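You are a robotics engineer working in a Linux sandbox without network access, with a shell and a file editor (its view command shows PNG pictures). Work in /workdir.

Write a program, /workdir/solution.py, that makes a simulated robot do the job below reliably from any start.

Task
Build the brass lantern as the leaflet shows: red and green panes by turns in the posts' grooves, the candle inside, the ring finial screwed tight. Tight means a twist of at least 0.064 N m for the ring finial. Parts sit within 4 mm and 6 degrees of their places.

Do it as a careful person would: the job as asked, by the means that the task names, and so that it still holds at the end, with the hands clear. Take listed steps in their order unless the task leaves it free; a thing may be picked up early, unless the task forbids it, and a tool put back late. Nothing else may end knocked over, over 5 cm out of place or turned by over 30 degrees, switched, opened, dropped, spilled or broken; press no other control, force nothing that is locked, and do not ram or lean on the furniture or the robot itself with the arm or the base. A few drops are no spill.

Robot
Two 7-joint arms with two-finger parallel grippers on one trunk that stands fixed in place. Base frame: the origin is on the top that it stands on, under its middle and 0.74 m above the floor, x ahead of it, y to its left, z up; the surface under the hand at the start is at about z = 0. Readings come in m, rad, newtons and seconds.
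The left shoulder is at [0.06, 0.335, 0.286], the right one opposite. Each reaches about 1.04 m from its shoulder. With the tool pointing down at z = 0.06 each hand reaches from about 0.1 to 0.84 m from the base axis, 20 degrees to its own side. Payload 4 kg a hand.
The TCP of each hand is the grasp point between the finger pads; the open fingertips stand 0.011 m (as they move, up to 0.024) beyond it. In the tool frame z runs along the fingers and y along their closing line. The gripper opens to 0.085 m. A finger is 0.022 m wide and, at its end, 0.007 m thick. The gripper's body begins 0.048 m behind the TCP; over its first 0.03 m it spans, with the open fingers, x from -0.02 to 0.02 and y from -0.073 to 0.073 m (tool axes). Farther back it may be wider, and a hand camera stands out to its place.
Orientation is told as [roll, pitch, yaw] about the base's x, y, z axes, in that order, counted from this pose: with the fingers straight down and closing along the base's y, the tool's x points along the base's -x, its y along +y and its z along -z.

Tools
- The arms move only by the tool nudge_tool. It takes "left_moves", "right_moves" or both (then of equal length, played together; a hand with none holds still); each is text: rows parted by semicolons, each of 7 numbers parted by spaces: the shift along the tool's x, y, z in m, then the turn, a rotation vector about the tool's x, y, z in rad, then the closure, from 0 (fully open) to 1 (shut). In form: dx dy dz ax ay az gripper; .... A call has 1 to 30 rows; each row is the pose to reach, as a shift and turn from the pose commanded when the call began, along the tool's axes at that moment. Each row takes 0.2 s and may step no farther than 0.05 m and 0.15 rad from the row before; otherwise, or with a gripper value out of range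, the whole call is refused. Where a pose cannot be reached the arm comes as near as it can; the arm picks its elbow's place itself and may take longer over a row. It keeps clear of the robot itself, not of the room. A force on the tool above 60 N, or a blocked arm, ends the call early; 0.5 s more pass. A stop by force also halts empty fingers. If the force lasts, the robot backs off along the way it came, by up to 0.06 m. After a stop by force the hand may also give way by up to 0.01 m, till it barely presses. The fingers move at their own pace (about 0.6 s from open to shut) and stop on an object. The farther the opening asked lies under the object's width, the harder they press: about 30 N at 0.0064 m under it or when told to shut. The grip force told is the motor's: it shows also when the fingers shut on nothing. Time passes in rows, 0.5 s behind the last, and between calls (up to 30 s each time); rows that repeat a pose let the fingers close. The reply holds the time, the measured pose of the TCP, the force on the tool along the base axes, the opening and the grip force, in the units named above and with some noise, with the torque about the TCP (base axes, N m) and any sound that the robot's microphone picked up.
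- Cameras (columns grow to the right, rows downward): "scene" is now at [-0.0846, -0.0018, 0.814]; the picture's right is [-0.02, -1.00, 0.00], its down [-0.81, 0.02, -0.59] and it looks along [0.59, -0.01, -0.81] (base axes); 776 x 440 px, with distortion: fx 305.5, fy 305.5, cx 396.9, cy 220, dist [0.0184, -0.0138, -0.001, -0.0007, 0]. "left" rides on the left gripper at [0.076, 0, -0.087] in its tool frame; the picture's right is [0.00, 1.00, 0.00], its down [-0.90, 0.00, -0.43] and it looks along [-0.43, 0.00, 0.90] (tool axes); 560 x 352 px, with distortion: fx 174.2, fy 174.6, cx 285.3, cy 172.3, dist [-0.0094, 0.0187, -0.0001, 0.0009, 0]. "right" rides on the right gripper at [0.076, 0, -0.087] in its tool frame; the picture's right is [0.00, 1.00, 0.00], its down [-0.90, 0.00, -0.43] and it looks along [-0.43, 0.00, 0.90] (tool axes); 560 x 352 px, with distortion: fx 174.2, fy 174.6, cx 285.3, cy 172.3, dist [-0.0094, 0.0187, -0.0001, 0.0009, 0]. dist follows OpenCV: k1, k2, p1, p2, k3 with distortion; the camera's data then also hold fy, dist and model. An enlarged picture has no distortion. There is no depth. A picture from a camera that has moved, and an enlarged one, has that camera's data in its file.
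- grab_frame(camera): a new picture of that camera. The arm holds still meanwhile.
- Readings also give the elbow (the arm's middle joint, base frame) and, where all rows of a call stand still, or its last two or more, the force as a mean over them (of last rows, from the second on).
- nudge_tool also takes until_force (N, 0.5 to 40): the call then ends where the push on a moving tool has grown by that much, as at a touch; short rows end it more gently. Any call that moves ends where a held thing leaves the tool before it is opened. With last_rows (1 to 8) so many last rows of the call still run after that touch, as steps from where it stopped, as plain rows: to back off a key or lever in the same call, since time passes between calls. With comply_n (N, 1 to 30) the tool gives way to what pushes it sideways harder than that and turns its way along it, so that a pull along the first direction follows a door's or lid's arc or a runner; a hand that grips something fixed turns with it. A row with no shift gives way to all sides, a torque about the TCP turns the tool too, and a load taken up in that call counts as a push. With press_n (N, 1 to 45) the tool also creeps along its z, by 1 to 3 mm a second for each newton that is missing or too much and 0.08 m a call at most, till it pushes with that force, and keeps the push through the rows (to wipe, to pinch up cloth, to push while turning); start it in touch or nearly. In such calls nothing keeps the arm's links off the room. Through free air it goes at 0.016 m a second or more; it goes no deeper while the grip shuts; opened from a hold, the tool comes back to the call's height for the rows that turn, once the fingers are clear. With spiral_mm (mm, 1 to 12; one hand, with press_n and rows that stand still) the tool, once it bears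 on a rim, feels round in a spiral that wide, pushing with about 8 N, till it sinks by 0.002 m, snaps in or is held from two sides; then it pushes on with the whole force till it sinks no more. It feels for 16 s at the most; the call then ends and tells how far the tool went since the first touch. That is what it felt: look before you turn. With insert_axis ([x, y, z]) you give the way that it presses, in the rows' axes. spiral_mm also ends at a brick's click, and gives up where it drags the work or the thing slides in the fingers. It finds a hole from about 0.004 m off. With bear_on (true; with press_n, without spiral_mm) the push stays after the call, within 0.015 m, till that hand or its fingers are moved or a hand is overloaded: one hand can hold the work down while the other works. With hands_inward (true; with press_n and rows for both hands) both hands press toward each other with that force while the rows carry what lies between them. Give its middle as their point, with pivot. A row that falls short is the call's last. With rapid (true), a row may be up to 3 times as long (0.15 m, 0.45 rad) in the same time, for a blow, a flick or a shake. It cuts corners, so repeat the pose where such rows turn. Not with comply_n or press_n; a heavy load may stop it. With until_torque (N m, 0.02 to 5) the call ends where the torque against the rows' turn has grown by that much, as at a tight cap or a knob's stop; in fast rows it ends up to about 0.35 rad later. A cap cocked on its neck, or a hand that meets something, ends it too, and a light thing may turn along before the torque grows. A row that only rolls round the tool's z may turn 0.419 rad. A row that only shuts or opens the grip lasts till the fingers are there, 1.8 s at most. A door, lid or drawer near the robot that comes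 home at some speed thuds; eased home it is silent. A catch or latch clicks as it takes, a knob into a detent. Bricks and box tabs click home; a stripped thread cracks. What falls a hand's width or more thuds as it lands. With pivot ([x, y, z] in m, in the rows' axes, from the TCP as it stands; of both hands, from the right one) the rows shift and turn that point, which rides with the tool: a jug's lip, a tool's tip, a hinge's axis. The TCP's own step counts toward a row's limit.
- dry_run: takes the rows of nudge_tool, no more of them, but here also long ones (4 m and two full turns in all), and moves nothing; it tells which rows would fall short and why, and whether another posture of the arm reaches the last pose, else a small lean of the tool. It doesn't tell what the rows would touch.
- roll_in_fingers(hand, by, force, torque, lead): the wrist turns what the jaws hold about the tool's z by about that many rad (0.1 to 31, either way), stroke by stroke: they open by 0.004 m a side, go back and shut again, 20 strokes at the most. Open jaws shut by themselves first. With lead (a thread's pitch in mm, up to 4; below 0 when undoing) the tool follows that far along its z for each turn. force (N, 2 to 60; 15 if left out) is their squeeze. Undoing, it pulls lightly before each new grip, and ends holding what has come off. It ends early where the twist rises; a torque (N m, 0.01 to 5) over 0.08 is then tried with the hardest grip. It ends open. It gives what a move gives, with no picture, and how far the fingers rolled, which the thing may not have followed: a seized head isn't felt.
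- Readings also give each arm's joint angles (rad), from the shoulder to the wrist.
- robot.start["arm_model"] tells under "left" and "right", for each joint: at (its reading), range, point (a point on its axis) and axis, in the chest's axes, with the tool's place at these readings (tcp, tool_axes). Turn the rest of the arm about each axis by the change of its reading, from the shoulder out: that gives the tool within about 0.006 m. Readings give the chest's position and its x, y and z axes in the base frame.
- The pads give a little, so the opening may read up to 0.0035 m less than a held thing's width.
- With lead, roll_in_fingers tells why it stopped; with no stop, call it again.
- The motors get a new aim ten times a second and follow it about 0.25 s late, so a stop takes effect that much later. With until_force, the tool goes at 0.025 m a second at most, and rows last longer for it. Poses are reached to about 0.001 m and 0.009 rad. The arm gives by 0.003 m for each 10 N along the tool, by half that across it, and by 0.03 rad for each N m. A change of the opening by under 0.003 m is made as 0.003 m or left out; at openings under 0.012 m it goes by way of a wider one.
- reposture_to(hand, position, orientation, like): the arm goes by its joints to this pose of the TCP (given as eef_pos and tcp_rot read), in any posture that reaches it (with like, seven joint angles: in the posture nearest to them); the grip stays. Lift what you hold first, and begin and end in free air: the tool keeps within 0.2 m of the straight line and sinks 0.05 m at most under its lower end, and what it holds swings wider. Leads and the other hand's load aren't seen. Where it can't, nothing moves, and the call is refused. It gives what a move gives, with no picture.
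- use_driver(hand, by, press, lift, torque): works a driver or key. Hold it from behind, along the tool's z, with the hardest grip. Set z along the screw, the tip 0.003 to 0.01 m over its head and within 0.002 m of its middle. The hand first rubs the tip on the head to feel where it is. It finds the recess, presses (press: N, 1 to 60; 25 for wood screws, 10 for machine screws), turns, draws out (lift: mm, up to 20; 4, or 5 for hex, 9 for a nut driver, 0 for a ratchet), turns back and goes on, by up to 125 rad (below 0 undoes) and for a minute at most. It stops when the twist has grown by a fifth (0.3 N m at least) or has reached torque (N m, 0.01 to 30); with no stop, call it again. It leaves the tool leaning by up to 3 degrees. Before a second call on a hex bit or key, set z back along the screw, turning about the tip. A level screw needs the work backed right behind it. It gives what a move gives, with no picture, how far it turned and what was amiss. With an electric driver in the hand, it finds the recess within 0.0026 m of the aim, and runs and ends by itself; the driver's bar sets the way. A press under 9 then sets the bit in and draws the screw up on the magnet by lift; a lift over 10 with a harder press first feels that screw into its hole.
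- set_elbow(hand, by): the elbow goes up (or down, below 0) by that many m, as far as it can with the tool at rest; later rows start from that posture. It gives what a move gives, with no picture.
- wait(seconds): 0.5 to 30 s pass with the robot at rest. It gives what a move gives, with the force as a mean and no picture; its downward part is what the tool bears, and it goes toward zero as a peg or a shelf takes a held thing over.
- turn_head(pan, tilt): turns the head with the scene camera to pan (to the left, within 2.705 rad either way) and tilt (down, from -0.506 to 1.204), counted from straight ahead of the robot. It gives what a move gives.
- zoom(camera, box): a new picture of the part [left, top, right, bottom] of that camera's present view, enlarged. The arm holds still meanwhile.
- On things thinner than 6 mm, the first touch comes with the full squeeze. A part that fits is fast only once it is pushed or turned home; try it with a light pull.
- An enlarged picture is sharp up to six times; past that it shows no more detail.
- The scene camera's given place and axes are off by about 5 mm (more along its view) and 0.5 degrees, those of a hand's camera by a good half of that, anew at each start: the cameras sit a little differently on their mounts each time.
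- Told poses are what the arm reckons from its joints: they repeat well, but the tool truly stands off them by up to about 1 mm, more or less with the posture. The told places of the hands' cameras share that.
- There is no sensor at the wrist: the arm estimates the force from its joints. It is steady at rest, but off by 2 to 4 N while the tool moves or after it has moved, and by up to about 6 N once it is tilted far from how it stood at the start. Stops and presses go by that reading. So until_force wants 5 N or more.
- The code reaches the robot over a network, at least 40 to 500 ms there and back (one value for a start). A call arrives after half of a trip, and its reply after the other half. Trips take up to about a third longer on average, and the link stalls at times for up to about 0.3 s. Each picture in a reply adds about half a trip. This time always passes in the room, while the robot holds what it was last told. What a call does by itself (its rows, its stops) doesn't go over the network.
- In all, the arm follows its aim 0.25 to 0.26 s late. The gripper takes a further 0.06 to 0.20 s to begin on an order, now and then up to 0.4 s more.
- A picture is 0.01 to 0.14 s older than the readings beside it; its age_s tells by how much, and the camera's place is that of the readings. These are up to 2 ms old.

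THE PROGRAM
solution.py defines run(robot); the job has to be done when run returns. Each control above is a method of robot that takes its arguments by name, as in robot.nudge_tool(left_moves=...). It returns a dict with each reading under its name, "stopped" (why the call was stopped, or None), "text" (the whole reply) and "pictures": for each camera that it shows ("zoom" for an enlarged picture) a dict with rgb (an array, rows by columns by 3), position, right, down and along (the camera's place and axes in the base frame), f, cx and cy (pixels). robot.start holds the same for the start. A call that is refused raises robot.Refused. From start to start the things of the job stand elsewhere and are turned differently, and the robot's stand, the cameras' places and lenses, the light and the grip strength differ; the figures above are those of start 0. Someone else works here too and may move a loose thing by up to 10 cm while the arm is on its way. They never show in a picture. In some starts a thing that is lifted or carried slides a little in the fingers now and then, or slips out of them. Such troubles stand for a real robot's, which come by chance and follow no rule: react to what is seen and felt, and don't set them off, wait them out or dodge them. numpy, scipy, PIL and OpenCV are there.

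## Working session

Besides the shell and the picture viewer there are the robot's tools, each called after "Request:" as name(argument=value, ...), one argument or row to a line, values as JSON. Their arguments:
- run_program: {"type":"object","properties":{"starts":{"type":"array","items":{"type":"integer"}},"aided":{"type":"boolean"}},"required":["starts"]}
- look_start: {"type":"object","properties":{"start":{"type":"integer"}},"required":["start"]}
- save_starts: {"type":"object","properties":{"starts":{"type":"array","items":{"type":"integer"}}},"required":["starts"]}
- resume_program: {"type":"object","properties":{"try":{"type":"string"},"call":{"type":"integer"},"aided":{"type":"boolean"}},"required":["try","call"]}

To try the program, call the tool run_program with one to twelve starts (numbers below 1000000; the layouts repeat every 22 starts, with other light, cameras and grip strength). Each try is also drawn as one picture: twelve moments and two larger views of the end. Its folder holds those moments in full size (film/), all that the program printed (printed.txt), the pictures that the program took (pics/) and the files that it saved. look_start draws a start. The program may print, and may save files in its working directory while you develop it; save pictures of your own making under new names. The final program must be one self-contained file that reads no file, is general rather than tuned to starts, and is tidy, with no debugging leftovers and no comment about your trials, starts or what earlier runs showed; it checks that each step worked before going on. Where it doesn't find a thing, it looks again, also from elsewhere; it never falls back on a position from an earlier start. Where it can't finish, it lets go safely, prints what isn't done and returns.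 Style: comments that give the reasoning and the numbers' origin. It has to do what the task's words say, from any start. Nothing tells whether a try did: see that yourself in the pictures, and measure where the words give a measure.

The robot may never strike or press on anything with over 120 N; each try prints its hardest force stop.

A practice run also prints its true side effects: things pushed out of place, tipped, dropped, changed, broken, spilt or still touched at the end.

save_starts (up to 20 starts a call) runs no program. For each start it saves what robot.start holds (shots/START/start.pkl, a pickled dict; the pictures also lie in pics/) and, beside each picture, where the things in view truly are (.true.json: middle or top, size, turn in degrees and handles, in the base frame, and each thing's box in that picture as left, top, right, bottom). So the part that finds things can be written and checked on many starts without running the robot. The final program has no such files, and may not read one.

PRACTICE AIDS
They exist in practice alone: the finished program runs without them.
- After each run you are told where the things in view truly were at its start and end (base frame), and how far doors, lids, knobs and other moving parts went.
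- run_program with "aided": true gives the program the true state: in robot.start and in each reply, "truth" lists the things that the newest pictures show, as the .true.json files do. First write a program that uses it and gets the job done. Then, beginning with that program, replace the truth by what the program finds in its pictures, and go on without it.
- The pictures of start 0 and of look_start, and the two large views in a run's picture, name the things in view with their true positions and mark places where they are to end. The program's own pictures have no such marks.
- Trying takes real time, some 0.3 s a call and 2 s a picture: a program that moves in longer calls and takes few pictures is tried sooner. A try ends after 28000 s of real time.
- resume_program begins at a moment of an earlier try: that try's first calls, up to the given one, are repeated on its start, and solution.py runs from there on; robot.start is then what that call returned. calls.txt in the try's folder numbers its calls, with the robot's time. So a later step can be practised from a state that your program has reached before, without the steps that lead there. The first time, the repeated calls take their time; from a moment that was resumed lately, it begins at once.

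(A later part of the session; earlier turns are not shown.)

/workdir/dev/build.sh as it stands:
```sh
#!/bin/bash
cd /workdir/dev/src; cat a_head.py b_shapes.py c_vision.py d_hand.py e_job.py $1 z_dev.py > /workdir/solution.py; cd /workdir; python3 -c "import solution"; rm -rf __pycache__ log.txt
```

```bash
cd /workdir; dev/build.sh; rm -rf dev/src_036; cp -r dev/src dev/src_036; sed -n 420,830p dev/src/e_job.py
```

```text
    @staticmethod
    def settle(views, part, T, reach=0.006):
        """The best fit near a pose, as (score, pose); a lying part is also tried end for end."""
        shape, middle = part.shape, apply(T, part.shape.middle)
        turns = np.outer(np.linspace(-0.2, 0.2, 9), UP)
        if lies(T):
            poses = turned(T, middle, np.vstack([turns, turns + PI * UP]))
        elif part is POST_PART:  # from afar it does not show which way a post faces
            poses = spun_on_axis([T], 0.1)
        else:
            poses = turned(T, middle, turns if shape.period else grid(0.2, 0.2))
        racked = part.racked and len(views) == 1
        if len(views) > 1:
            poses = [lift(h) @ U for U in poses for h in (-0.004, 0, 0.004)]
        finds = search(views, shape, poses, grid(reach, 0.0015), 0.0015)
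        score, T = max((refine(views, shape, U, IN_RACK if racked else LOOSE) for _, U in finds), key=lambda f: f[0])
        if racked:  # it may lean in its rack, and a grip that forced it upright would shove the light tray
            leans = grid((0.22, 0) if part in PANE_PARTS else 0.14, 0.027, T[:3, :2].T)
            finds = search(views, shape, turned(T, apply(T, shape.top), leans), grid(0.003, 0.0015), 0.0015)
            leaning, U = max((refine(views, shape, U, IN_RACK) for _, U in finds), key=lambda f: f[0])
            note("leaning", round(score, 2), round(leaning, 2), T[:3, 2].round(2), U[:3, 2].round(2))
            if leaning > score + BY_CHANCE:
                return leaning, U
        return score, T

    def believe(self, view, part, T):
        """Makes sure that the picture shows the part's edges and its colour at that pose."""
        score, _ = refine([view], part.shape, T, FIXED, (0.4,))
        outline = view.pixels(view.edges(part.shape, inv(view.T) @ T)[1])
        tint = view.sample(view.tint(part.shape.colour), outline).mean() if len(outline) else 0
        note("believe", part.name, round(score, 2), "tint", round(float(tint), 2), show(T), T[:3, 2].round(2))
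        mark([view], part.shape, T)
        if score < part.least * (0.8 if part.racked else 1) or tint < 0.3:  # its fellows may hide some of it
            self.rejected.append((part, apply(T, part.shape.middle)))
            raise Trouble(f"the {part.name} is not where it was seen")

    def recognise(self, hand, part, T, yaw):
        """A closer picture from beside a short part tells how it lies; gives its pose and the view."""
        place = apply(T, part.shape.middle) * (1, 1, 0)
        high = tool(place + 0.19 * UP, yaw)
        sides = [high @ pose(shift) for shift in ((-0.08, 0, 0), (-0.03, 0.09, 0), (-0.03, -0.09, 0))]
        hand.travel(min(sides, key=lambda U: max(norm(hand.stretch(U)), 0.67)), part.opening)
        view = hand.look(apply(T, part.shape.corners), 0.03)
        finds = [find for shape, poses in part.falls + part.rests for flat in (False, True)
                 for find in search([view], shape, [U for U in poses if lies(U) == flat],
                                    grid(0.024, 0.003) + place, 0.003, 2, coloured=0.5)]
        _, T = max((self.settle([view], part, U) for _, U in finds), key=lambda f: f[0], default=(0, T))
        self.believe(view, part, T)
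        return T, view

    def measure(self, hand, part, T, yaw, views):
        """Goes close over the part and adds a last picture to the views; gives the part's pose."""
        shape = part.shape
        top = apply(T, shape.middle) + 0.02 * UP if lies(T) else apply(T, shape.top)
        over, obstacles = tool(top + 0.045 * UP, yaw), self.obstacles(hand)
        while over[2, 3] < hand.skyline + 0.02 and self.room(over, part.opening, obstacles) < 0:
            over = lift(0.01) @ over
        if views:
            hand.go(raised(over, hand.T), over)
        else:
            hand.travel(over, part.opening)
        views.append(hand.look(apply(T, shape.corners), 0.015))
        _, T = self.settle(views, part, T, 0.006 if len(views) > 1 else 0.012)
        # The last picture must bear it out alone, since the part may just have been moved.
        self.believe(views[-1], part, T)
        return T

    def study(self, hand, part, T):
        """Two close pictures of a short part that may lie on its side, from a side with room; gives its pose."""
        obstacles, place = self.obstacles(hand), apply(T, part.shape.middle) + 0.06 * UP

        def best(yaws):
            return min(yaws, key=lambda yaw: self.cost(hand, tool(place, yaw), part.opening, obstacles))

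        yaw = best(np.arange(12) * PI / 6)
        T, view = self.recognise(hand, part, T, yaw)
        views = [view]
        if part is not CUP_PART or not lies(T):
            return self.measure(hand, part, T, yaw, views)
        # A lying cup looks alike both ways, so the camera has to face one of its ends.
        T = self.measure(hand, part, T, best(np.arctan2(T[1, 2], T[0, 2]) + np.array([0, PI])), views)
        near, far = sorted(ends(part, T), key=lambda U: norm(apply(U, CUP.top) - views[-1].T[:3, 3]))
        rim = refine(views[-1:], MOUTH, near, HELD_FAST, (0.4, 0.3))[0]
        note("rim", round(rim, 2))
        return near if rim > 0.5 else far  # a rim scores about 0.7, the bare bottom up to 0.35

    def study_fallen(self, hand, part, T):
        """Close pictures of a post or pane that leans or lies; gives its pose.

        Where it is along its length, which end of a post is its foot and which way it faces show only now.
        """
        middle = apply(T, part.shape.middle)
        around = np.vstack([apply(T @ lift(along), part.shape.corners) for along in (-0.02, 0.02)])
        views = self.look_round(middle, 0.2, np.vstack([around, middle + ring(0.04, 0)]))
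        shape, poses = part.rests[0][0], [T]
        if part is POST_PART:
            poses = spun_on_axis(ends(part, T)[:1 + lies(T)], 0.2)
            for view in views:
                view.blockers += [(shape, U) for _, U in self.loose[part]]
        shifts = grid((0.021, 0.008), 0.0015, (T[:3, 2], face_up(T)[:3, 1]))
        score, T = max((refine(views, shape, U, LOOSE, (2, 1.4, 1, 0.7, 0.5, 0.4))
                        for _, U in search(views, shape, poses, shifts, 0.002, 12)), key=lambda f: f[0])
        note("fallen", part.name, round(score, 2), "mid", (apply(T, shape.middle) * 1000).round(1), T[:3, 2].round(2), T[:3, 0].round(2))
        mark(views, shape, T)
        if score < part.least * (0.8 if part is POST_PART else 1):  # a post may lie half hidden
            self.rejected.append((part, middle))
            raise Trouble(f"the {part.name} is not where it fell")
        return T

    # ---- taking

    @staticmethod
    def shut(hand, part, T, width, play=0.002):
        """Grips the part at T and checks the grip by its width, which the soft pads make up to 3.5 mm less."""
        opening = hand.opening
        hand.grip(0)
        note("gripped", hand.width, show(hand.T))
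        if not max(width - 0.0015 - play, 0.0015) < hand.width < width + play:
            hand.grip(opening)
            raise Trouble(f"the fingers missed the {part.name}")
        hand.load = Load(part, inv(hand.T) @ T, hand.width, T)

    def take(self, hand, part, T, grasp):
        """Goes down over the part by feel and grips it; the fingers centre it as the grasp has it.

        A finger may come down on a tray's edge beside the part; 7.5 mm short still gives a grip.
        If it comes down on a neighbour that leans over, it goes in to one side and nudges that away.
        """
        aim = T @ grasp
        self.tried.append(aim)
        for aside in (0, 0.0065, -0.0065)[:1 + 2 * part.racked]:
            beside = aim @ pose((0, aside, 0))
            hand.go(hand.T @ lift(-0.015 * bool(aside)), beside @ lift(-0.03))
            short = (inv(hand.T) @ aim)[2, 3] if hand.feel(beside, pace=0.005) else 0
            if short < 0.0075:
                break
        else:
            raise Trouble(f"the fingers met something on their way to the {part.name}")
        if aside:
            hand.go(aim @ lift(-short), pace=0.003)
        self.shut(hand, part, T, part.width)
        hand.load.held = lift(short) @ inv(grasp)

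    def stand_up(self, hand, part, T):
        """Moves a short round part that lies on its side to a free place; gives its new pose.

        The tool takes it leaning and sets it on its foot leaning the other way. Where the arm
        cannot lean like that, it first lays the part down again, turned to a better side.
        """
        obstacles, T, opening = self.obstacles(hand), face_up(T), part.width + 0.011
        middle = np.mean([holder[:3, 3] for holder in self.holders], 0)
        # The tray reaches 0.16 m behind the posts' middle and 0.18 m to its right; beyond that is bare table.
        on_tray = product(np.linspace(0.02, 0.13, 5), np.linspace(-0.15, 0.03, 7), [0.008])
        beside = product((0.08, 0.11, 0.14, 0.17), [-0.22], [0])
        spots = [spot for spot in middle * (1, 1, 0) + [*on_tray, *beside]
                 if norm((obstacles - spot)[:, :2], axis=1).min() > 0.035]

        def cost(pose_of_part, grasp):
            return self.cost(hand, pose_of_part @ grasp, opening, obstacles)

        slanted = part.side_grasp(SLANT)
        stands = [pose(spot) @ turn(heading) for spot in spots for heading in np.arange(16) * PI / 8]
        lays = [S @ lying(part.width / 2, part.waist) for S in stands if S[2, 3]]
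        lays = sorted(((cost(U, slanted), U) for U in lays), key=lambda p: p[0])[:8]
        # The table counts 1 more than the tray, since cloths lie about there that are not looked for.
        stands = sorted(((cost(U, slanted) + (not U[2, 3]), U) for U in stands), key=lambda p: p[0])[:3]
        plans = [(cost(T, slanted) + price - stands[0][0], slanted, U) for price, U in stands]
        # The best place to stand it is needed either way. Laying it down first counts 2, as much as a bump.
        takes = sorted(((2 + extra + cost(T, grasp), grasp) for extra, grasp in part.side_grasps()), key=lambda p: p[0])
        plans += [min(((now + cost(U, grasp) + later, grasp, U) for later, U in lays), key=lambda p: p[0])
                  for now, grasp in takes[:8]]
        for price, grasp, goal in sorted(plans, key=lambda p: p[0]):
            note("plan", round(price, 2), grasp is slanted, show(goal), "stand", round(stands[0][0], 2))
            if hand.reaches(T @ grasp @ lift(-0.03), goal @ grasp):
                break
        else:
            raise Trouble(f"the {part.name} lies out of reach")
        self.tried += [T @ grasp, goal @ grasp]
        self.close_in(hand, T @ grasp, opening)
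        self.take(hand, part, T, grasp)
        return self.set_down(hand, goal, 0.012)

    @staticmethod
    def set_down(hand, T, height):
        """Lowers the load from that height onto a place by feel and lets go; gives the load's pose."""
        part, held = hand.load.part, hand.load.held
        goal = T @ inv(held)
        hand.travel(lift(height) @ goal)
        hand.feel(lift(0.7 * height) @ goal, lift(-0.012) @ goal, pace=0.002)
        if part.racked and hand.T[2, 3] > goal[2, 3] + 0.008:  # it stands on the rim of its holder
            hand.feel_round()
            hand.feel(lift(goal[2, 3] - 0.012 - hand.T[2, 3]) @ hand.T)
        T = hand.T @ held
        note("set down", show(T))
        hand.grip(min(gape(hand.width), OPEN))
        hand.withdraw()
        return T

    def raise_up(self, hand, part, T):
        """Stands a short part up if it lies, and makes sure of that; gives its pose."""
        for _ in range(4):
            T = self.study(hand, part, T)
            if not lies(T):
                return T
            T = self.stand_up(hand, part, T)
        raise Trouble(f"the {part.name} does not stand up")

    @staticmethod
    def ways_up(hand, part, fallen):
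        """All ways to take up a fallen post or pane, as (extra price, its pose, grasp, width, pose for handing over).

        Taken in its upper half, with the tool at up to 45 degrees to it, it can go straight into its
        seat. Taken across, it is held upright for the other hand, which for a pane is the surer way.
        A pane is taken by its edges, since what it leans or lies on is in the way, or by its faces
        if it stands on a long edge.
        """
        if part is POST_PART:
            sides = [(fallen, inv(fallen) @ face_up(fallen) @ turn(k * PI / 6), 0.02, 0.012) for k in range(12)]
        else:
            sides = [(T, turn(k * PI / 2), *((0.05, 0.004) if k % 2 else (part.width, -0.005)))
                     for T in ends(part, fallen) for k in range(4)]
        heights = (0.105,) if part is POST_PART else (0.048, 0.057, 0.066, 0.075)
        asides = (0, 0.005, -0.005) if part is POST_PART else (0, 0.004, -0.004, 0.008, -0.008)  # on pads 22 mm wide
        for T, side, width, beyond in sides:
            def across(height, angle, spin):
                """The fingertips pass the part's axis by `beyond`; spun, the camera faces the foot."""
                grasp = tool(height * UP, 0, (0, np.radians(angle), 0)) @ turn(spin)
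                return side @ grasp @ lift(beyond - finger_reach(width))

            if width > part.width:
                for height, angle, spin, aside in product(heights, (0, 15, 30, 45), (0, PI), asides):
                    extra = 0.01 * angle + 10 * (heights[-1] - height) + 40 * abs(aside) + 2 * (part in PANE_PARTS)
                    yield extra, T, across(height, angle, spin) @ pose((aside, 0, 0)), width, None
            # Held there, the tool points at the other hand. Its camera hangs 2 cm over the posts; or it
            # stands up beside the part, and then the tool must be level to leave the other hand room.
            low = product((0.022, 0.035, 0.048), ((60, PI), (75, PI), (90, PI), (90, 0)))
            high = product((0.06, 0.072)[:1 + (part is POST_PART)], ((75, PI), (90, PI)))
            for (height, (angle, spin)), heading in product([*low, *high], (0.5, 0.62, 0.38)):
                upright = pose((0.47, -0.08 * hand.side, 0.255 - height)) @ turn(heading * PI * hand.side)
                extra = 1 + 0.01 * (90 - angle) + 5 * abs(height - 0.035) + abs(heading - 0.5) + 0.5 * (not spin)
                yield extra, T, across(height, angle, spin), width, upright @ inv(side)

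    def plan_rescue(self, hand, piece, fallen):
        """The cheapest way to take up a fallen part that is within reach, as (its pose, grasp, width, handing over)."""
        part, obstacles, prop, plans = piece.part, self.obstacles(hand), [], []
        if part in PANE_PARTS and not lies(fallen):
            prop = apply(prop_of(fallen), part.rests[0][0].points)
            obstacles = np.vstack([obstacles, prop])
        for extra, T, grasp, width, goal in self.ways_up(hand, part, fallen):
            aim = T @ grasp
            lean = norm(split(aim)[2])
            if lean > (0.7 if aim[2, 3] < 0.05 else 1):  # the hand would come down on the table
                continue
            if len(prop) and draw_fingers(round(width / MM)).clearance(apply(inv(aim), prop)) < 0.004:
                continue  # the prop would come along
            if goal is None:
                end = lift(-HOVER - min(part.depth, 0.03)) @ self.over_seat(hand, piece, inv(grasp), aim)
            else:
                end = goal @ grasp
            here = max(self.cost(hand, aim, opening, obstacles) for opening in (width, gape(width)))
            price = extra + 0.5 * lean + 3 * abs(aim[2, 1]) + here + self.cost(hand, end, width, obstacles)
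            plans.append((price, end, (T, grasp, width, goal)))
        for price, end, (T, grasp, width, goal) in sorted(plans, key=lambda p: p[0])[:20]:
            note("way", round(price, 2), width, show(T @ grasp), "held", show(inv(grasp)), "end", show(end), goal is not None)
            if hand.reaches(T @ grasp @ lift(-0.03), end):
                return T, grasp, width, goal
        self.tried += [T @ grasp for _, _, (T, grasp, _, _) in sorted(plans, key=lambda p: p[0])[:20]]
        raise Trouble(f"the {part.name} lies out of reach")

    def drag(self, hand, part, T):
        """Draws a lying post or pane 3 cm toward the most room, with the shut fingertips on its middle."""
        middle, outline = apply(T, part.shape.middle), apply(T, part.shape.points[::3])
        ribs = [apply(slot, grid((0.03, 0), 0.003)) for slot in self.slots]
        obstacles = np.vstack([self.obstacles(hand), *ribs])

        def crowding(shift):
            """Things within 3 cm count, and so does the way out of the area that is free of leaflet and cloths."""
            gaps, place = cdist(obstacles[:, :2], (outline + shift)[:, :2]).min(1), (middle + shift)[:2]
            return norm(np.maximum(0.03 - gaps, 0), 4) + 2 * norm(place - np.clip(place, (0.45, -0.35), (0.6, 0.35)))

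        shift = min((apply(turn(k * PI / 8), (0.03, 0, 0)) for k in range(16)), key=crowding)
        press = min((tool(middle + finger_reach(0) * UP, k * PI / 6) for k in range(12)),
                    key=lambda U: sum(self.cost(hand, V, 0, obstacles) for V in (U, pose(shift) @ U)))
        note("drag", (shift * 1000).round(1), show(press))
        self.close_in(hand, press, 0)
        hand.feel(lift(-0.005) @ press)
        hand.send([inv(hand.T) @ U for U in hand.path([pose(shift) @ hand.T], 0.003)], press_n=5)

    def rescue(self, hand, piece, T):
        """Takes up a post or pane that leans or lies; if two tries have failed where it lies, moves it instead."""
        part = piece.part
        elsewhere = [U for U in self.tried if norm(U[:3, 3] - apply(T, part.shape.middle)) > 0.06]
        if lies(T) and len(self.tried) >= len(elsewhere) + 2:
            self.tried = elsewhere
            self.drag(hand, part, T)
            raise Trouble(f"the {part.name} had to be moved to a freer place")
        T, grasp, width, goal = self.plan_rescue(hand, piece, T)
        self.tried.append(T @ grasp)
        self.close_in(hand, T @ grasp, gape(width))
        # A flat pane has only 3 mm to hold it by, so the fingertips go on until they meet what it lies on.
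        hand.feel(T @ grasp)
        if (inv(hand.T) @ T @ grasp)[2, 3] > 0.013:  # short of a post's axis, a finger would jam in its groove
            raise Trouble(f"the fingers met something on their way to the {part.name}")
        for _ in range(3):
            with suppress(Trouble):
                self.shut(hand, part, T, width, 0.005 if part is POST_PART else 0.002)
                break
            hand.go(lift(0.0015) @ hand.T)  # they may have caught the end of a rib
        else:
            raise Trouble(f"the fingers missed the {part.name}")
        hand.load.makeshift = True
        if goal is not None:
            hand.travel(goal @ inv(hand.load.held))
            self.hand_over(hand, piece)

    def hand_over(self, giver, piece):
        """The other hand takes the post or pane that this one holds upright."""
        part, taker = piece.part, self.left if giver is self.right else self.right
        # A post rolls in the grip, so the taker first looks which way it faces.
        T = giver.T @ giver.load.held
        taker.travel(tool(apply(T, part.shape.top) + 0.05 * UP, -PI / 2 * giver.side), part.opening)
        view = taker.look(apply(T, part.shape.corners), 0.015)
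        rolls = turned(T, T[:3, 3], np.outer(np.arange(0, part.shape.period, PI / 24), UP))
        _, T = locate([view], part.shape, T, rolls, grid(0.009, 0.0015), (0.01, 0.01, 0.002, 0.03, 0.03, 10))
        self.believe(view, part, T)
        grasp = self.choose_grasp(taker, piece, T)
        T = alike(part.shape, self.measure(taker, part, T, split(T @ grasp)[1], [view]), T)
        self.take(taker, part, T, grasp)
        taker.load.source = self.home.get(part, giver.load.source)
        giver.grip(giver.width + 0.02)
        back = giver.T @ lift(-0.04)
        giver.go(back, pose(-0.15 * unit(back[:3, 2] * (1, 1, 0))) @ back)
        self.use(taker)

    def over_seat(self, hand, piece, held, T=None):
        """The tool's pose that has the part wait over its seat, turned the way that is easiest from T."""
        # Pane, crown and roof would hide their seats, so they wait beside them.
        above = lift(piece.part.depth + HOVER) @ self.seat_for(hand, piece)
        above = above @ pose((0, -0.016 * (piece.part in PANE_PARTS), 0))
        aside = pose((-0.085 * (piece.part in (CROWN_PART, ROOF_PART)), 0, 0))
        ways = [above @ turn(angle) @ inv(held) @ aside
                for angle in np.arange(0, 2 * PI - 0.01, piece.shape.period or PI / 6)]
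        start = hand.winding(hand.T if T is None else T)[1]
        return min(ways, key=lambda U: hand.strain(U) + 0.05 * abs(hand.winding(U)[1] - start))

    def choose_grasp(self, hand, piece, T):
        """The grasp with most room at the part and least strain both there and at the seat."""
        obstacles, grasps = self.obstacles(hand), piece.part.grasps
        here = [self.cost(hand, T @ grasp, piece.part.opening, obstacles)
                + 0.02 * abs(hand.winding(T @ grasp)[1] - hand.winding(hand.T)[1]) for grasp in grasps]
        both = {k: here[k] + hand.strain(self.over_seat(hand, piece, inv(grasps[k]), T @ grasps[k]))
                for k in np.argsort(here)[:4]}
        return grasps[min(both, key=both.get)]

    def assign(self, piece):
        """Chooses the hand and the loose piece for a place; gives both.

        The hand at work goes on while it has reach to spare, and what has been tried before waits.
        What leans is in its fellows' way and comes first. What lies needs room, so it comes last,
        unless it is nearer to the lantern than to its fellows. From the fourth try on, every other
        one goes the other way round. What is in doubt comes last of all.
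        """
        part, order = piece.part, -1 if self.attempt in (4, 6, 8) else 1
        fellows = [T for _, T in self.loose[part] if not lies(T)]

        def demand(hand, score, T):
            place = apply(T, part.shape.middle) * (1, 1, 0)
            over_part = tool(place + part.shape.top + 0.055 * UP, 0)
            over_seat = lift(part.depth + HOVER) @ self.base[hand] @ piece.seat @ part.grasps[0]
            fetch, put = (norm(hand.stretch(U)) for U in (over_part, over_seat))
            reach = max(fetch, put, 0.705) + 0.02 * fetch + 0.001 * (hand is not self.busy)
            if lies(T):
                room = norm(place - self.base[hand][:3, 3]) - 0.06
                reach = fetch + order * (1 if any(norm(place - U[:3, 3]) < room for U in fellows) else -1)
            elif part.racked and askew(T):
                reach -= 0.015 * order
            tries = sum(norm((U[:3, 3] - place)[:2]) < 0.02 for U in self.tried)
            return reach + 0.005 * tries ** 2 + 50 * max(CLEAR - score, 0)

        hand, k = min(product(self.hands, range(len(self.loose[part]))),
                      key=lambda c: demand(c[0], *self.loose[part][c[1]]))
        return hand, self.loose[part].pop(k)[1]

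    def pick(self, piece):
        """Ends with a piece for that place hanging upright from the busy hand."""
        part = piece.part
        if all(score < CLEAR for score, _ in self.loose[part]):
            self.look_for(part)
        hand, T = self.assign(piece)
        self.astray, self.lost_at[part] = piece, apply(T, part.shape.middle)
        self.use(hand)
        if part.racked and askew(T) and askew(T := self.study_fallen(hand, part, T)):
            return self.rescue(hand, piece, T)
        views = []
        if not part.racked:
            if lies(T):
                T = self.raise_up(hand, part, T)
            T, view = self.recognise(hand, part, T, split(T @ self.choose_grasp(hand, piece, T))[1])
            if lies(T):
                self.loose[part] = [(1, T)]
                raise Trouble(f"the {part.name} lies on its side")
            views = [view]
        T = self.measure(hand, part, T, split(T @ self.choose_grasp(hand, piece, T))[1], views)
        self.home[part] = T
        self.take(hand, part, T, self.choose_grasp(hand, piece, T))

    # ---- putting in

    @staticmethod
    def see_held(load, view):
```

```bash
cd /workdir; sed -n 830,1229p dev/src/e_job.py
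```

```text
    def see_held(load, view):
        """Measures the load's pose in the fingers, where it may have slid or swung about the pads."""
        shape, T, pads = load.part.shape, view.tool @ load.held, view.tool @ lift(0.014)
        fast = refine([view], shape, T, HELD_FAST, frame=pads)
        swung = turned(T, pads[:3, 3], grid((0.3 if load.makeshift else 0.151, 0), 0.025, (pads[:3, 1], UP)))
        if load.makeshift and load.part is POST_PART:  # it rolls as the fingers close
            swung = [U @ turn(roll) for U in swung[::2] for roll in np.linspace(-0.6, 0.6, 13)]
        slid = locate([view], shape, T, swung, grid((0.008, 0.012), 0.0015, pads[:3, [0, 2]].T),
                      HELD_ANYHOW if load.makeshift else HELD_SLID, pads)
        for score, U in (fast, slid): D = inv(pads) @ U @ inv(T) @ pads; note("held", round(score, 2), (D[:3, 3] * 1000).round(1), np.degrees(rotation_of(D)).round(1))
        # With the camera in its plane, a pane's edges fall together, and any one true edge fits them all.
        edge_on = load.part in PANE_PARTS and abs((inv(slid[1]) @ view.T)[1, 3]) < 0.008
        score, T = slid if slid[0] > fast[0] + BY_CHANCE and not edge_on else fast
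        mark([view], shape, T)
        if score > GOOD:
            load.held = inv(view.tool) @ T

    def see(self, hand, view, piece=None, twist=0.03):
        """Measures a built piece, or else the base, anew; gives the fit's score, or None if it is hidden."""
        shape, T = (piece.shape, self.base[hand] @ piece.T) if piece else (BASE, self.base[hand])
        others, view.blockers = view.blockers, []
        in_full = len(view.edges(shape, inv(view.T) @ T)[0])
        view.blockers = others + self.lantern(hand, piece)[piece is None:]
        score = None
        if len(view.edges(shape, inv(view.T) @ T)[0]) > np.clip(0.4 * in_full, 40, 150):
            poses = turned(T, T[:3, 3], grid((twist * bool(shape.period), 0), 0.029, (UP, UP)))
            score, U = locate([view], shape, T, poses, grid(0.0046, 0.0015), IN_SEAT if piece else ON_TABLE)
            mark([view], shape, U)
            note("see", shape.name, round(score, 2), "top", ((apply(U, shape.top) - apply(T, shape.top)) * 1000).round(1), np.degrees(rotation_of(inv(T) @ U)).round(1))
            if score > GOOD and piece:
                piece.T = inv(self.base[hand]) @ U
            elif score > GOOD:
                self.move_base(hand, U)
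        view.blockers = others
        return score

    def seat_for(self, hand, piece):
        """The seat in the hand's reckoning, moved by as much as the tops of the pieces that form it."""
        shifts = [apply(bearer.T, bearer.shape.top) - apply(bearer.seat, bearer.shape.top) for bearer in piece.bearers]
        return self.base[hand] @ pose(np.mean(shifts or [np.zeros(3)], 0) * (1, 1, 0)) @ piece.seat

    def hover(self, hand, piece):
        """Brings the load close over its seat and looks at both; gives the view."""
        load, aim = hand.load, self.over_seat(hand, piece, hand.load.held)
        if norm((aim - hand.T)[:2, 3]) > 0.1:
            hand.travel(aim)
        else:
            hand.go(raised(hand.T, aim), aim)
        marks = [apply(self.base[hand] @ bearer.T, bearer.shape.corners) for bearer in piece.bearers]
        marks = marks or [apply(self.base[hand], BASE.corners)]
        view = hand.look(np.vstack(marks + [apply(hand.T @ load.held, piece.shape.corners)]), 0.008)
        if piece.part not in PANE_PARTS or load.makeshift:
            self.see_held(load, view)
        view.blockers.append((piece.shape, view.tool @ load.held))
        if not load.makeshift:  # else the hand leans, and from so low the camera misjudges distances by 3 mm
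            for bearer in piece.bearers:
                self.see(hand, view, bearer)
        if not piece.bearers and (self.see(hand, view) or 0) < GOOD:
            raise Mishap("the base is not where it was")
        view.blockers.pop()
        return view

    @staticmethod
    def feed_pane(hand, view, seat, attempt):
        """Gets a pane's foot into the two grooves; tells whether it is in.

        The grooves leave it only 0.8 mm either way along its width, but the posts lean aside at a
        touch. So it is tilted by 12 degrees, which makes one corner 10 mm lower than the other.
        That corner goes in 2 mm short of its post and then nudges the post away, which makes
        room for the other corner.
        """
        load = hand.load
        mouth, tilt = seat @ lift(load.part.depth), np.radians(12)
        side = min((1, -1), key=lambda s: hand.strain(mouth @ pose(0.012 * UP, (0, tilt * s, 0)) @ inv(load.held)))

        def foot(along, height, angle=0.0, across=0.0):
            """The tool's pose for the pane's foot at that place, counted from between the posts' tops."""
            return mouth @ pose((along * side, across, height), (0, angle * side, 0)) @ inv(load.held)

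        # Seen edge on, a slide down in the fingers looks like one along them; a touch on a post tells which.
        if not hand.feel(foot(-0.012, HOVER - 0.002), foot(-0.012, -0.012), pace=0.002):
            return False
        sunk = (mouth - hand.T @ load.held)[2, 3]
        T, pads = lift(sunk) @ view.tool @ load.held, tool(*split(view.tool @ lift(0.014))[:2])
        slides = grid((0.012, 0), 0.001, pads[:3, [0, 2]].T)
        score, U = locate([view], load.part.shape, T, [T], slides, HELD_TOUCHED, pads)
        load.held = inv(view.tool) @ (U if score > GOOD else T)
        note("touched", round(sunk * 1000, 1), round(score, 2), (load.held[:3, 3] * 1000).round(1))
        mark([view], load.part.shape, U)
        # Across, a groove's mouth leaves 1.6 mm either way. The arm strays by about 0.8, and more when it leans.
        for across in np.array([0, 0.0008, -0.0008]) * (1 + (attempt + load.makeshift) % 3):
            hand.go(raised(hand.T, foot(0, 0.012)), foot(-0.002, 0.011, tilt, across), pace=0.015)
            way = ((-0.002, 0.008, tilt), (-0.002, -0.0005, tilt), (0.0035, -0.0005, tilt), (0.0035, -0.007, 0))
            # The turns of this way make the force reading jump by over 7 N.
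            if not hand.feel(*(foot(*step, across) for step in way), foot(0, -0.013), force=10):
                return True
            note("miss", across, ((inv(seat) @ hand.T @ load.held)[:3, 3] * 1000).round(1), np.degrees(tilt_of(hand.T @ load.held)).round(1))
        return False

    def slide_home(self, hand, piece, seat):
        """Slides a pane down its grooves; tells whether it got home, and if not, keeps hold of it.

        It may bind in the last 8 mm, and fingers on its edges stop on the posts; then they let go and
        push on its top. If it stays high, it is wedged beside the grooves and is taken by its faces.
        """
        part, load = piece.part, hand.load
        goal = seat @ inv(load.held)
        hand.feel(lift(-0.008) @ goal)
        short = hand.T[2, 3] - goal[2, 3]
        note("put", part.name, ((hand.T - goal)[:3, 3] * 1000).round(1))
        if not load.makeshift and not 0.003 < short < 0.008:
            return short <= 0.003
        hand.go(lift(0.004) @ hand.T)
        hand.grip(gape(hand.width))
        self.lost_at[part] = seat[:3, 3]
        home = tool(apply(seat, part.shape.top) + finger_reach(0) * UP, split(hand.T)[1])
        hand.go(raised(hand.T, lift(0.075) @ home), lift(0.075) @ home)
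        hand.grip(0)
        hand.feel(lift(-0.002) @ home)
        short = hand.T[2, 3] - home[2, 3]
        note("pushed home", round(short * 1000, 1))
        if short <= 0.003:
            return True
        T = lift(short) @ seat
        T = self.measure(hand, part, T, split(T @ self.choose_grasp(hand, piece, T))[1], [])
        self.take(hand, part, T, self.choose_grasp(hand, piece, T))
        hand.load.source = self.home.get(part, load.source)
        return False

    @staticmethod
    def sink(hand, seat, attempt):
        """Lowers any other part into its seat by feel, and after a miss also feels round; tells whether it is in."""
        part, goal = hand.load.part, seat @ inv(hand.load.held)
        # Halfway in, a part falls the rest of the way; the finial goes only as far as its thread.
        home = part.depth - 0.003 if part is FINIAL_PART else min(part.depth / 2, 0.008)
        hand.go(lift(hand.T[2, 3] - goal[2, 3]) @ goal, lift(part.depth + 0.008) @ goal)
        hand.feel(lift(part.depth + 0.004) @ goal, lift(-0.008) @ goal)
        if hand.T[2, 3] - goal[2, 3] > home:  # it may only have grazed, and feeling round in the seat drags the base
            note("put zero", part.name, ((hand.T - goal)[:3, 3] * 1000).round(1))
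            hand.feel(lift(-0.008) @ goal)
        short = hand.T[2, 3] - goal[2, 3]
        # Well above the rim it has met something else, which feeling round would only shove about.
        if home < short < part.depth + (0.005 if attempt else -0.001):
            note("put first", part.name, ((hand.T - goal)[:3, 3] * 1000).round(1))
            hand.feel_round()
            hand.feel(lift(goal[2, 3] - 0.008 - hand.T[2, 3]) @ hand.T)
        note("put", part.name, ((hand.T - goal)[:3, 3] * 1000).round(1))
        return hand.T[2, 3] - goal[2, 3] < home

    def insert(self, hand, piece):
        """Puts the load into its seat; after a miss it looks again."""
        for attempt in range(5):
            view = self.hover(hand, piece)
            seat = alike(piece.shape, self.seat_for(hand, piece), view.tool @ hand.load.held)
            piece.T = inv(self.base[hand]) @ seat
            if piece.part not in PANE_PARTS:
                if self.sink(hand, seat, attempt):
                    return
            elif self.feed_pane(hand, view, seat, attempt) and self.slide_home(hand, piece, seat):
                return
            note("not in", ((hand.T @ hand.load.held - seat)[:3, 3] * 1000).round(1))
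        raise Mishap(f"the {piece.part.name} does not go into its seat")

    def is_seated(self, hand, piece):
        """Looks at a piece from close above, if need be from two more sides; tells whether it is there."""
        T = self.base[hand] @ piece.T
        yaw = split(hand.T)[1]
        for extra in (0, 1, -1):
            over = hand.drawn_in(tool(apply(T, piece.shape.top) + 0.055 * UP, yaw + extra))
            if norm((over - hand.T)[:2, 3]) > 0.03:
                hand.travel(over)
            else:
                hand.go(raised(hand.T, over), over)
            if (self.see(hand, hand.look(apply(T, piece.shape.corners)), piece) or 0) > piece.part.least:
                return True
        return False

    def place(self, piece):
        """Fetches a part, seats it, lets go and checks it."""
        dump(self, piece.part)
        self.pick(piece)
        hand = self.busy
        self.insert(hand, piece)
        self.lost_at[piece.part] = (self.base[hand] @ piece.seat)[:3, 3]
        if piece.part is FINIAL_PART:  # two of its six turns hold it fast
            piece.T = piece.T @ lift(4 * PITCH)
            hand.roll(2)
        hand.grip(piece.part.opening)
        piece.done = self.is_seated(hand, piece)
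        if not piece.done:
            raise Mishap(f"the {piece.part.name} is not in its seat")
        self.astray, self.rejected = None, []
        for hand in self.hands:
            hand.skyline = max(hand.skyline, apply(piece.seat, piece.shape.top)[2])

    # ---- screwing tight

    def straddle_finial(self, hand):
        """Brings the open fingers to both sides of the finial, on the base's axis."""
        aim = tool(apply(self.base[hand] @ self.pieces[-1].seat, 0.039 * UP), hand.easiest_yaw(self.base[hand]))
        if norm((aim - hand.T)[:2, 3]) > 0.01:
            hand.travel(hand.drawn_in(lift(0.05) @ aim), FINIAL_PART.opening)
        hand.opening = FINIAL_PART.opening
        hand.go(raised(aim, hand.T))
        if hand.feel(aim, pace=0.005):
            raise Mishap("the fingers met something on their way to the finial")

    def see_top(self, hand):
        """Measures crown, roof and finial, which the screwing twists by up to 10 degrees."""
        view = hand.look(apply(self.base[hand] @ self.pieces[-3].seat, np.vstack([CROWN.corners, 0.145 * UP])), 0.003)
        for piece in self.pieces[-3:]:
            if (self.see(hand, view, piece, 0.2) or 0) < GOOD:
                raise Mishap(f"the {piece.part.name} is not in its seat")
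        note("top", " | ".join(show(piece.T) for piece in self.pieces[-3:]))
        return [inv(piece.seat) @ alike(piece.shape, piece.T, piece.seat) for piece in self.pieces[-3:]]

    def tighten(self):
        """Runs the finial down its thread, then proves the twist in a slow turn with the hardest grip."""
        hand, finial = self.busy, self.pieces[-1]
        for _ in range(6):
            self.straddle_finial(hand)
            if not hand.roll(2):
                continue
            self.straddle_finial(hand)
            self.shut(hand, FINIAL_PART, self.base[hand] @ finial.seat, FINIAL_PART.width)
            hand.load, finial.T = None, finial.seat
            # The posts give way by 8 degrees before they bear a twist.
            bears = hand.send([turn(angle) for angle in np.arange(1, 31) * 0.01], until_torque=TWIST)["stopped"]
            note("bears", bears)
            down = self.see_top(hand)[-1][2, 3] < 0.003
            hand.grip(FINIAL_PART.opening)
            if bears and down:
                self.tight = True
                return
            if bears:  # it has jammed on the way, so it is backed off
                hand.roll(-1)
        raise Mishap("the finial does not get tight")

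    def straighten(self):
        """Turns and shifts the twisted top back by the finial, which takes far less than would undo it."""
        hand = self.busy
        for attempt in range(5):
            top = self.see_top(hand)[:2]
            # The share of the 6 degrees and 4 mm allowed; the pictures tell it to about a quarter.
            off = max(max(abs(yaw_of(D)) / np.radians(6), norm(D[:2, 3]) / 0.004) for D in top)
            self.straight = off < 1
            if off < 0.45 + 0.07 * attempt or attempt == 4:
                return
            self.straddle_finial(hand)
            hand.grip(0)
            crown, roof, _ = self.see_top(hand)
            # The roof has 2 degrees of play in the crown, and has to drag the crown along.
            angle = np.clip(yaw_of(roof) + np.clip(yaw_of(crown), -0.035, 0.035), -0.22, 0.05)
            hand.go(pose(-self.base[hand][:3, :3] @ roof[:3, 3] * (1, 1, 0)) @ hand.T @ turn(angle), pace=0.001)
            self.see_top(hand)
            hand.grip(FINIAL_PART.opening)

    # ---- the whole job

    def let_go(self):
        """Puts back whatever the hands hold, and draws them back from what they were at."""
        for hand in sorted(self.hands, key=lambda hand: bool(hand.load)):
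            if hand.load:
                hand.send([np.eye(4)])  # it may have lost its load while the other hand moved
                self.use(hand)
                part, source = hand.load.part, hand.load.source
                self.lost_at[part] = apply(self.set_down(hand, source, 0.012 + 0.023 * part.racked), part.shape.middle)
            elif hand is self.busy or abs(hand.T[1, 3]) < 0.35:
                if hand.opening < hand.width - 0.002:
                    hand.grip(min(hand.width + 0.015, OPEN))
                hand.withdraw()
                if hand is not self.busy:
                    self.park(hand)

    def inspect(self):
        """After a mishap: is the base where it was, is all still in its seat, has the part fallen into its own?"""
        hand = self.busy
        pieces = [piece for piece in self.pieces if piece.done or piece is self.astray
                  and norm((self.lost_at[piece.part] - (self.base[hand] @ piece.seat)[:3, 3])[:2]) < 0.04]
        if hand.skyline > 0.14:
            pieces = [piece for piece in pieces if piece.seat[2, 3] > 0.1]  # the crown hides and holds the rest
        hand.travel(hand.drawn_in(tool(self.base[hand][:3, 3] + (-0.06, 0, hand.skyline + 0.1), PI)), OPEN)
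        view = hand.look(apply(self.base[hand], np.vstack([BASE.corners, BASE.corners + hand.skyline * UP])))
        if (self.see(hand, view) or 0) < GOOD and hand.skyline < 0.14:
            with suppress(Trouble):  # the walls may merely hide it
                self.follow_base()
        sure = [piece for piece in pieces if piece.done and (self.see(hand, view, piece) or 0) > 0.55]
        for piece in pieces:
            if piece not in sure:
                piece.done = self.is_seated(hand, piece)

    def recover(self, trouble):
        """Lets go, looks over the work if it may have suffered, and sorts out a rack that may be in disorder."""
        if isinstance(trouble, OutOfReach):
            trouble.hand.unwind()
        if isinstance(trouble, self.robot.Refused):  # the call may have been broken off midway
            for hand in self.hands:
                hand.read(self.robot.wait(seconds=0.5))
        self.let_go()
        if self.shaken and len(self.base) == 2:
            self.inspect()
        piece, self.astray, self.shaken = self.astray, None, False
        if piece and piece.part.racked and not piece.done:
            self.look_for(piece.part)

    def persist(self, step, *arguments, tries=12):
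        """Runs a step until it works; each try begins by recovering from the last trouble."""
        for self.attempt in range(tries):
            try:
                if self.trouble:
                    self.recover(self.trouble)
                self.trouble = None
                return step(*arguments)
            except (Trouble, self.robot.Refused) as trouble:
                print(f"Trouble: {trouble}.")
                note("TROUBLE", trouble)
                self.trouble = trouble
                self.shaken |= isinstance(trouble, (Mishap, self.robot.Refused))
                if isinstance(trouble, Slip):
                    self.lost_at[trouble.part] = trouble.place
        raise Trouble("the same step keeps failing")

    def take_stock(self, hand, x, y, parts):
        """Calibrates a hand's camera on the base, and finds the parts on that hand's side."""
        self.use(hand)
        self.calibrate(hand, self.find_base())
        self.find_parts(x, y, parts)

    def secure_finial(self):
        """The finial lies on its side and could roll off the table, so it is stood up before all else."""
        if not self.loose[FINIAL_PART]:
            self.look_for(FINIAL_PART)
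        _, T = self.loose[FINIAL_PART].pop()
        self.loose[FINIAL_PART] = [(1, self.raise_up(self.use(self.right), FINIAL_PART, T))]

    def undone(self):
        return [piece for piece in self.pieces if not piece.done]

    def place_next(self):
        """The panes' order is free: the colour of one that leans comes first, and the other if that keeps failing."""
        undone = self.undone()
        if undone and undone[0].part in PANE_PARTS:
            undone = sorted((piece for piece in undone if piece.part in PANE_PARTS),
                            key=lambda piece: not any(askew(T) and not lies(T) for _, T in self.loose[piece.part]))
            if self.attempt > 6:
                undone.sort(key=lambda piece, first=undone[0].part: piece.part is first)
        for piece in undone[:1]:
            self.place(piece)

    def finish(self):
        if not self.undone() and not self.tight:
            self.tighten()
        if not self.undone():
            self.straighten()

    def leave(self):
        self.let_go()
        self.park(self.busy)

    def build(self):
        for hand in self.hands:
            self.persist(hand.unwind)
        self.persist(self.take_stock, self.left, 0.5, 0.26, [CROWN_PART, *PANE_PARTS])
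        self.persist(self.take_stock, self.right, 0.55, -0.33,
                     [POST_PART, ROOF_PART, CANDLE_PART, CUP_PART, FINIAL_PART])
        self.holders = [T for _, T in self.loose[POST_PART]]
        self.slots = [T for part in PANE_PARTS for _, T in self.loose[part]]
        # The far sockets come first, while the left hand still has posts within its reach.
        base = self.base[self.right]
        self.pieces[2:8] = sorted(self.pieces[2:8], key=lambda post: -norm(self.right.stretch(base @ post.seat)))
        with suppress(Trouble):  # there will be more room for it at the end
            self.persist(self.secure_finial, tries=4)
        self.assemble()

    def assemble(self):
        # Looking over the work after a mishap may show that an earlier piece has to be done again.
        for _ in range(2 * len(self.pieces)):
            self.persist(self.place_next if self.undone() else self.finish)
            if self.tight and not self.undone():
                return

    def report(self):
        missing = Counter(piece.part.name for piece in self.undone())
        if missing:
            return "Not done. Not in place: " + ", ".join(f"{count} x {name}" for name, count in missing.items()) + "."
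        if not self.tight:
            return "Not done: the finial is not tight."
        if not self.straight:
            return "Not done: crown and roof are not straight on the posts."
        return "The lantern is built, and its finial is tight."


def run(robot):
    job = Job(robot)
    with suppress(Trouble):
        job.build()
    job.trouble = None  # there is nothing to look for any more
    with suppress(Trouble):
        job.persist(job.leave)
    print(job.report())
```

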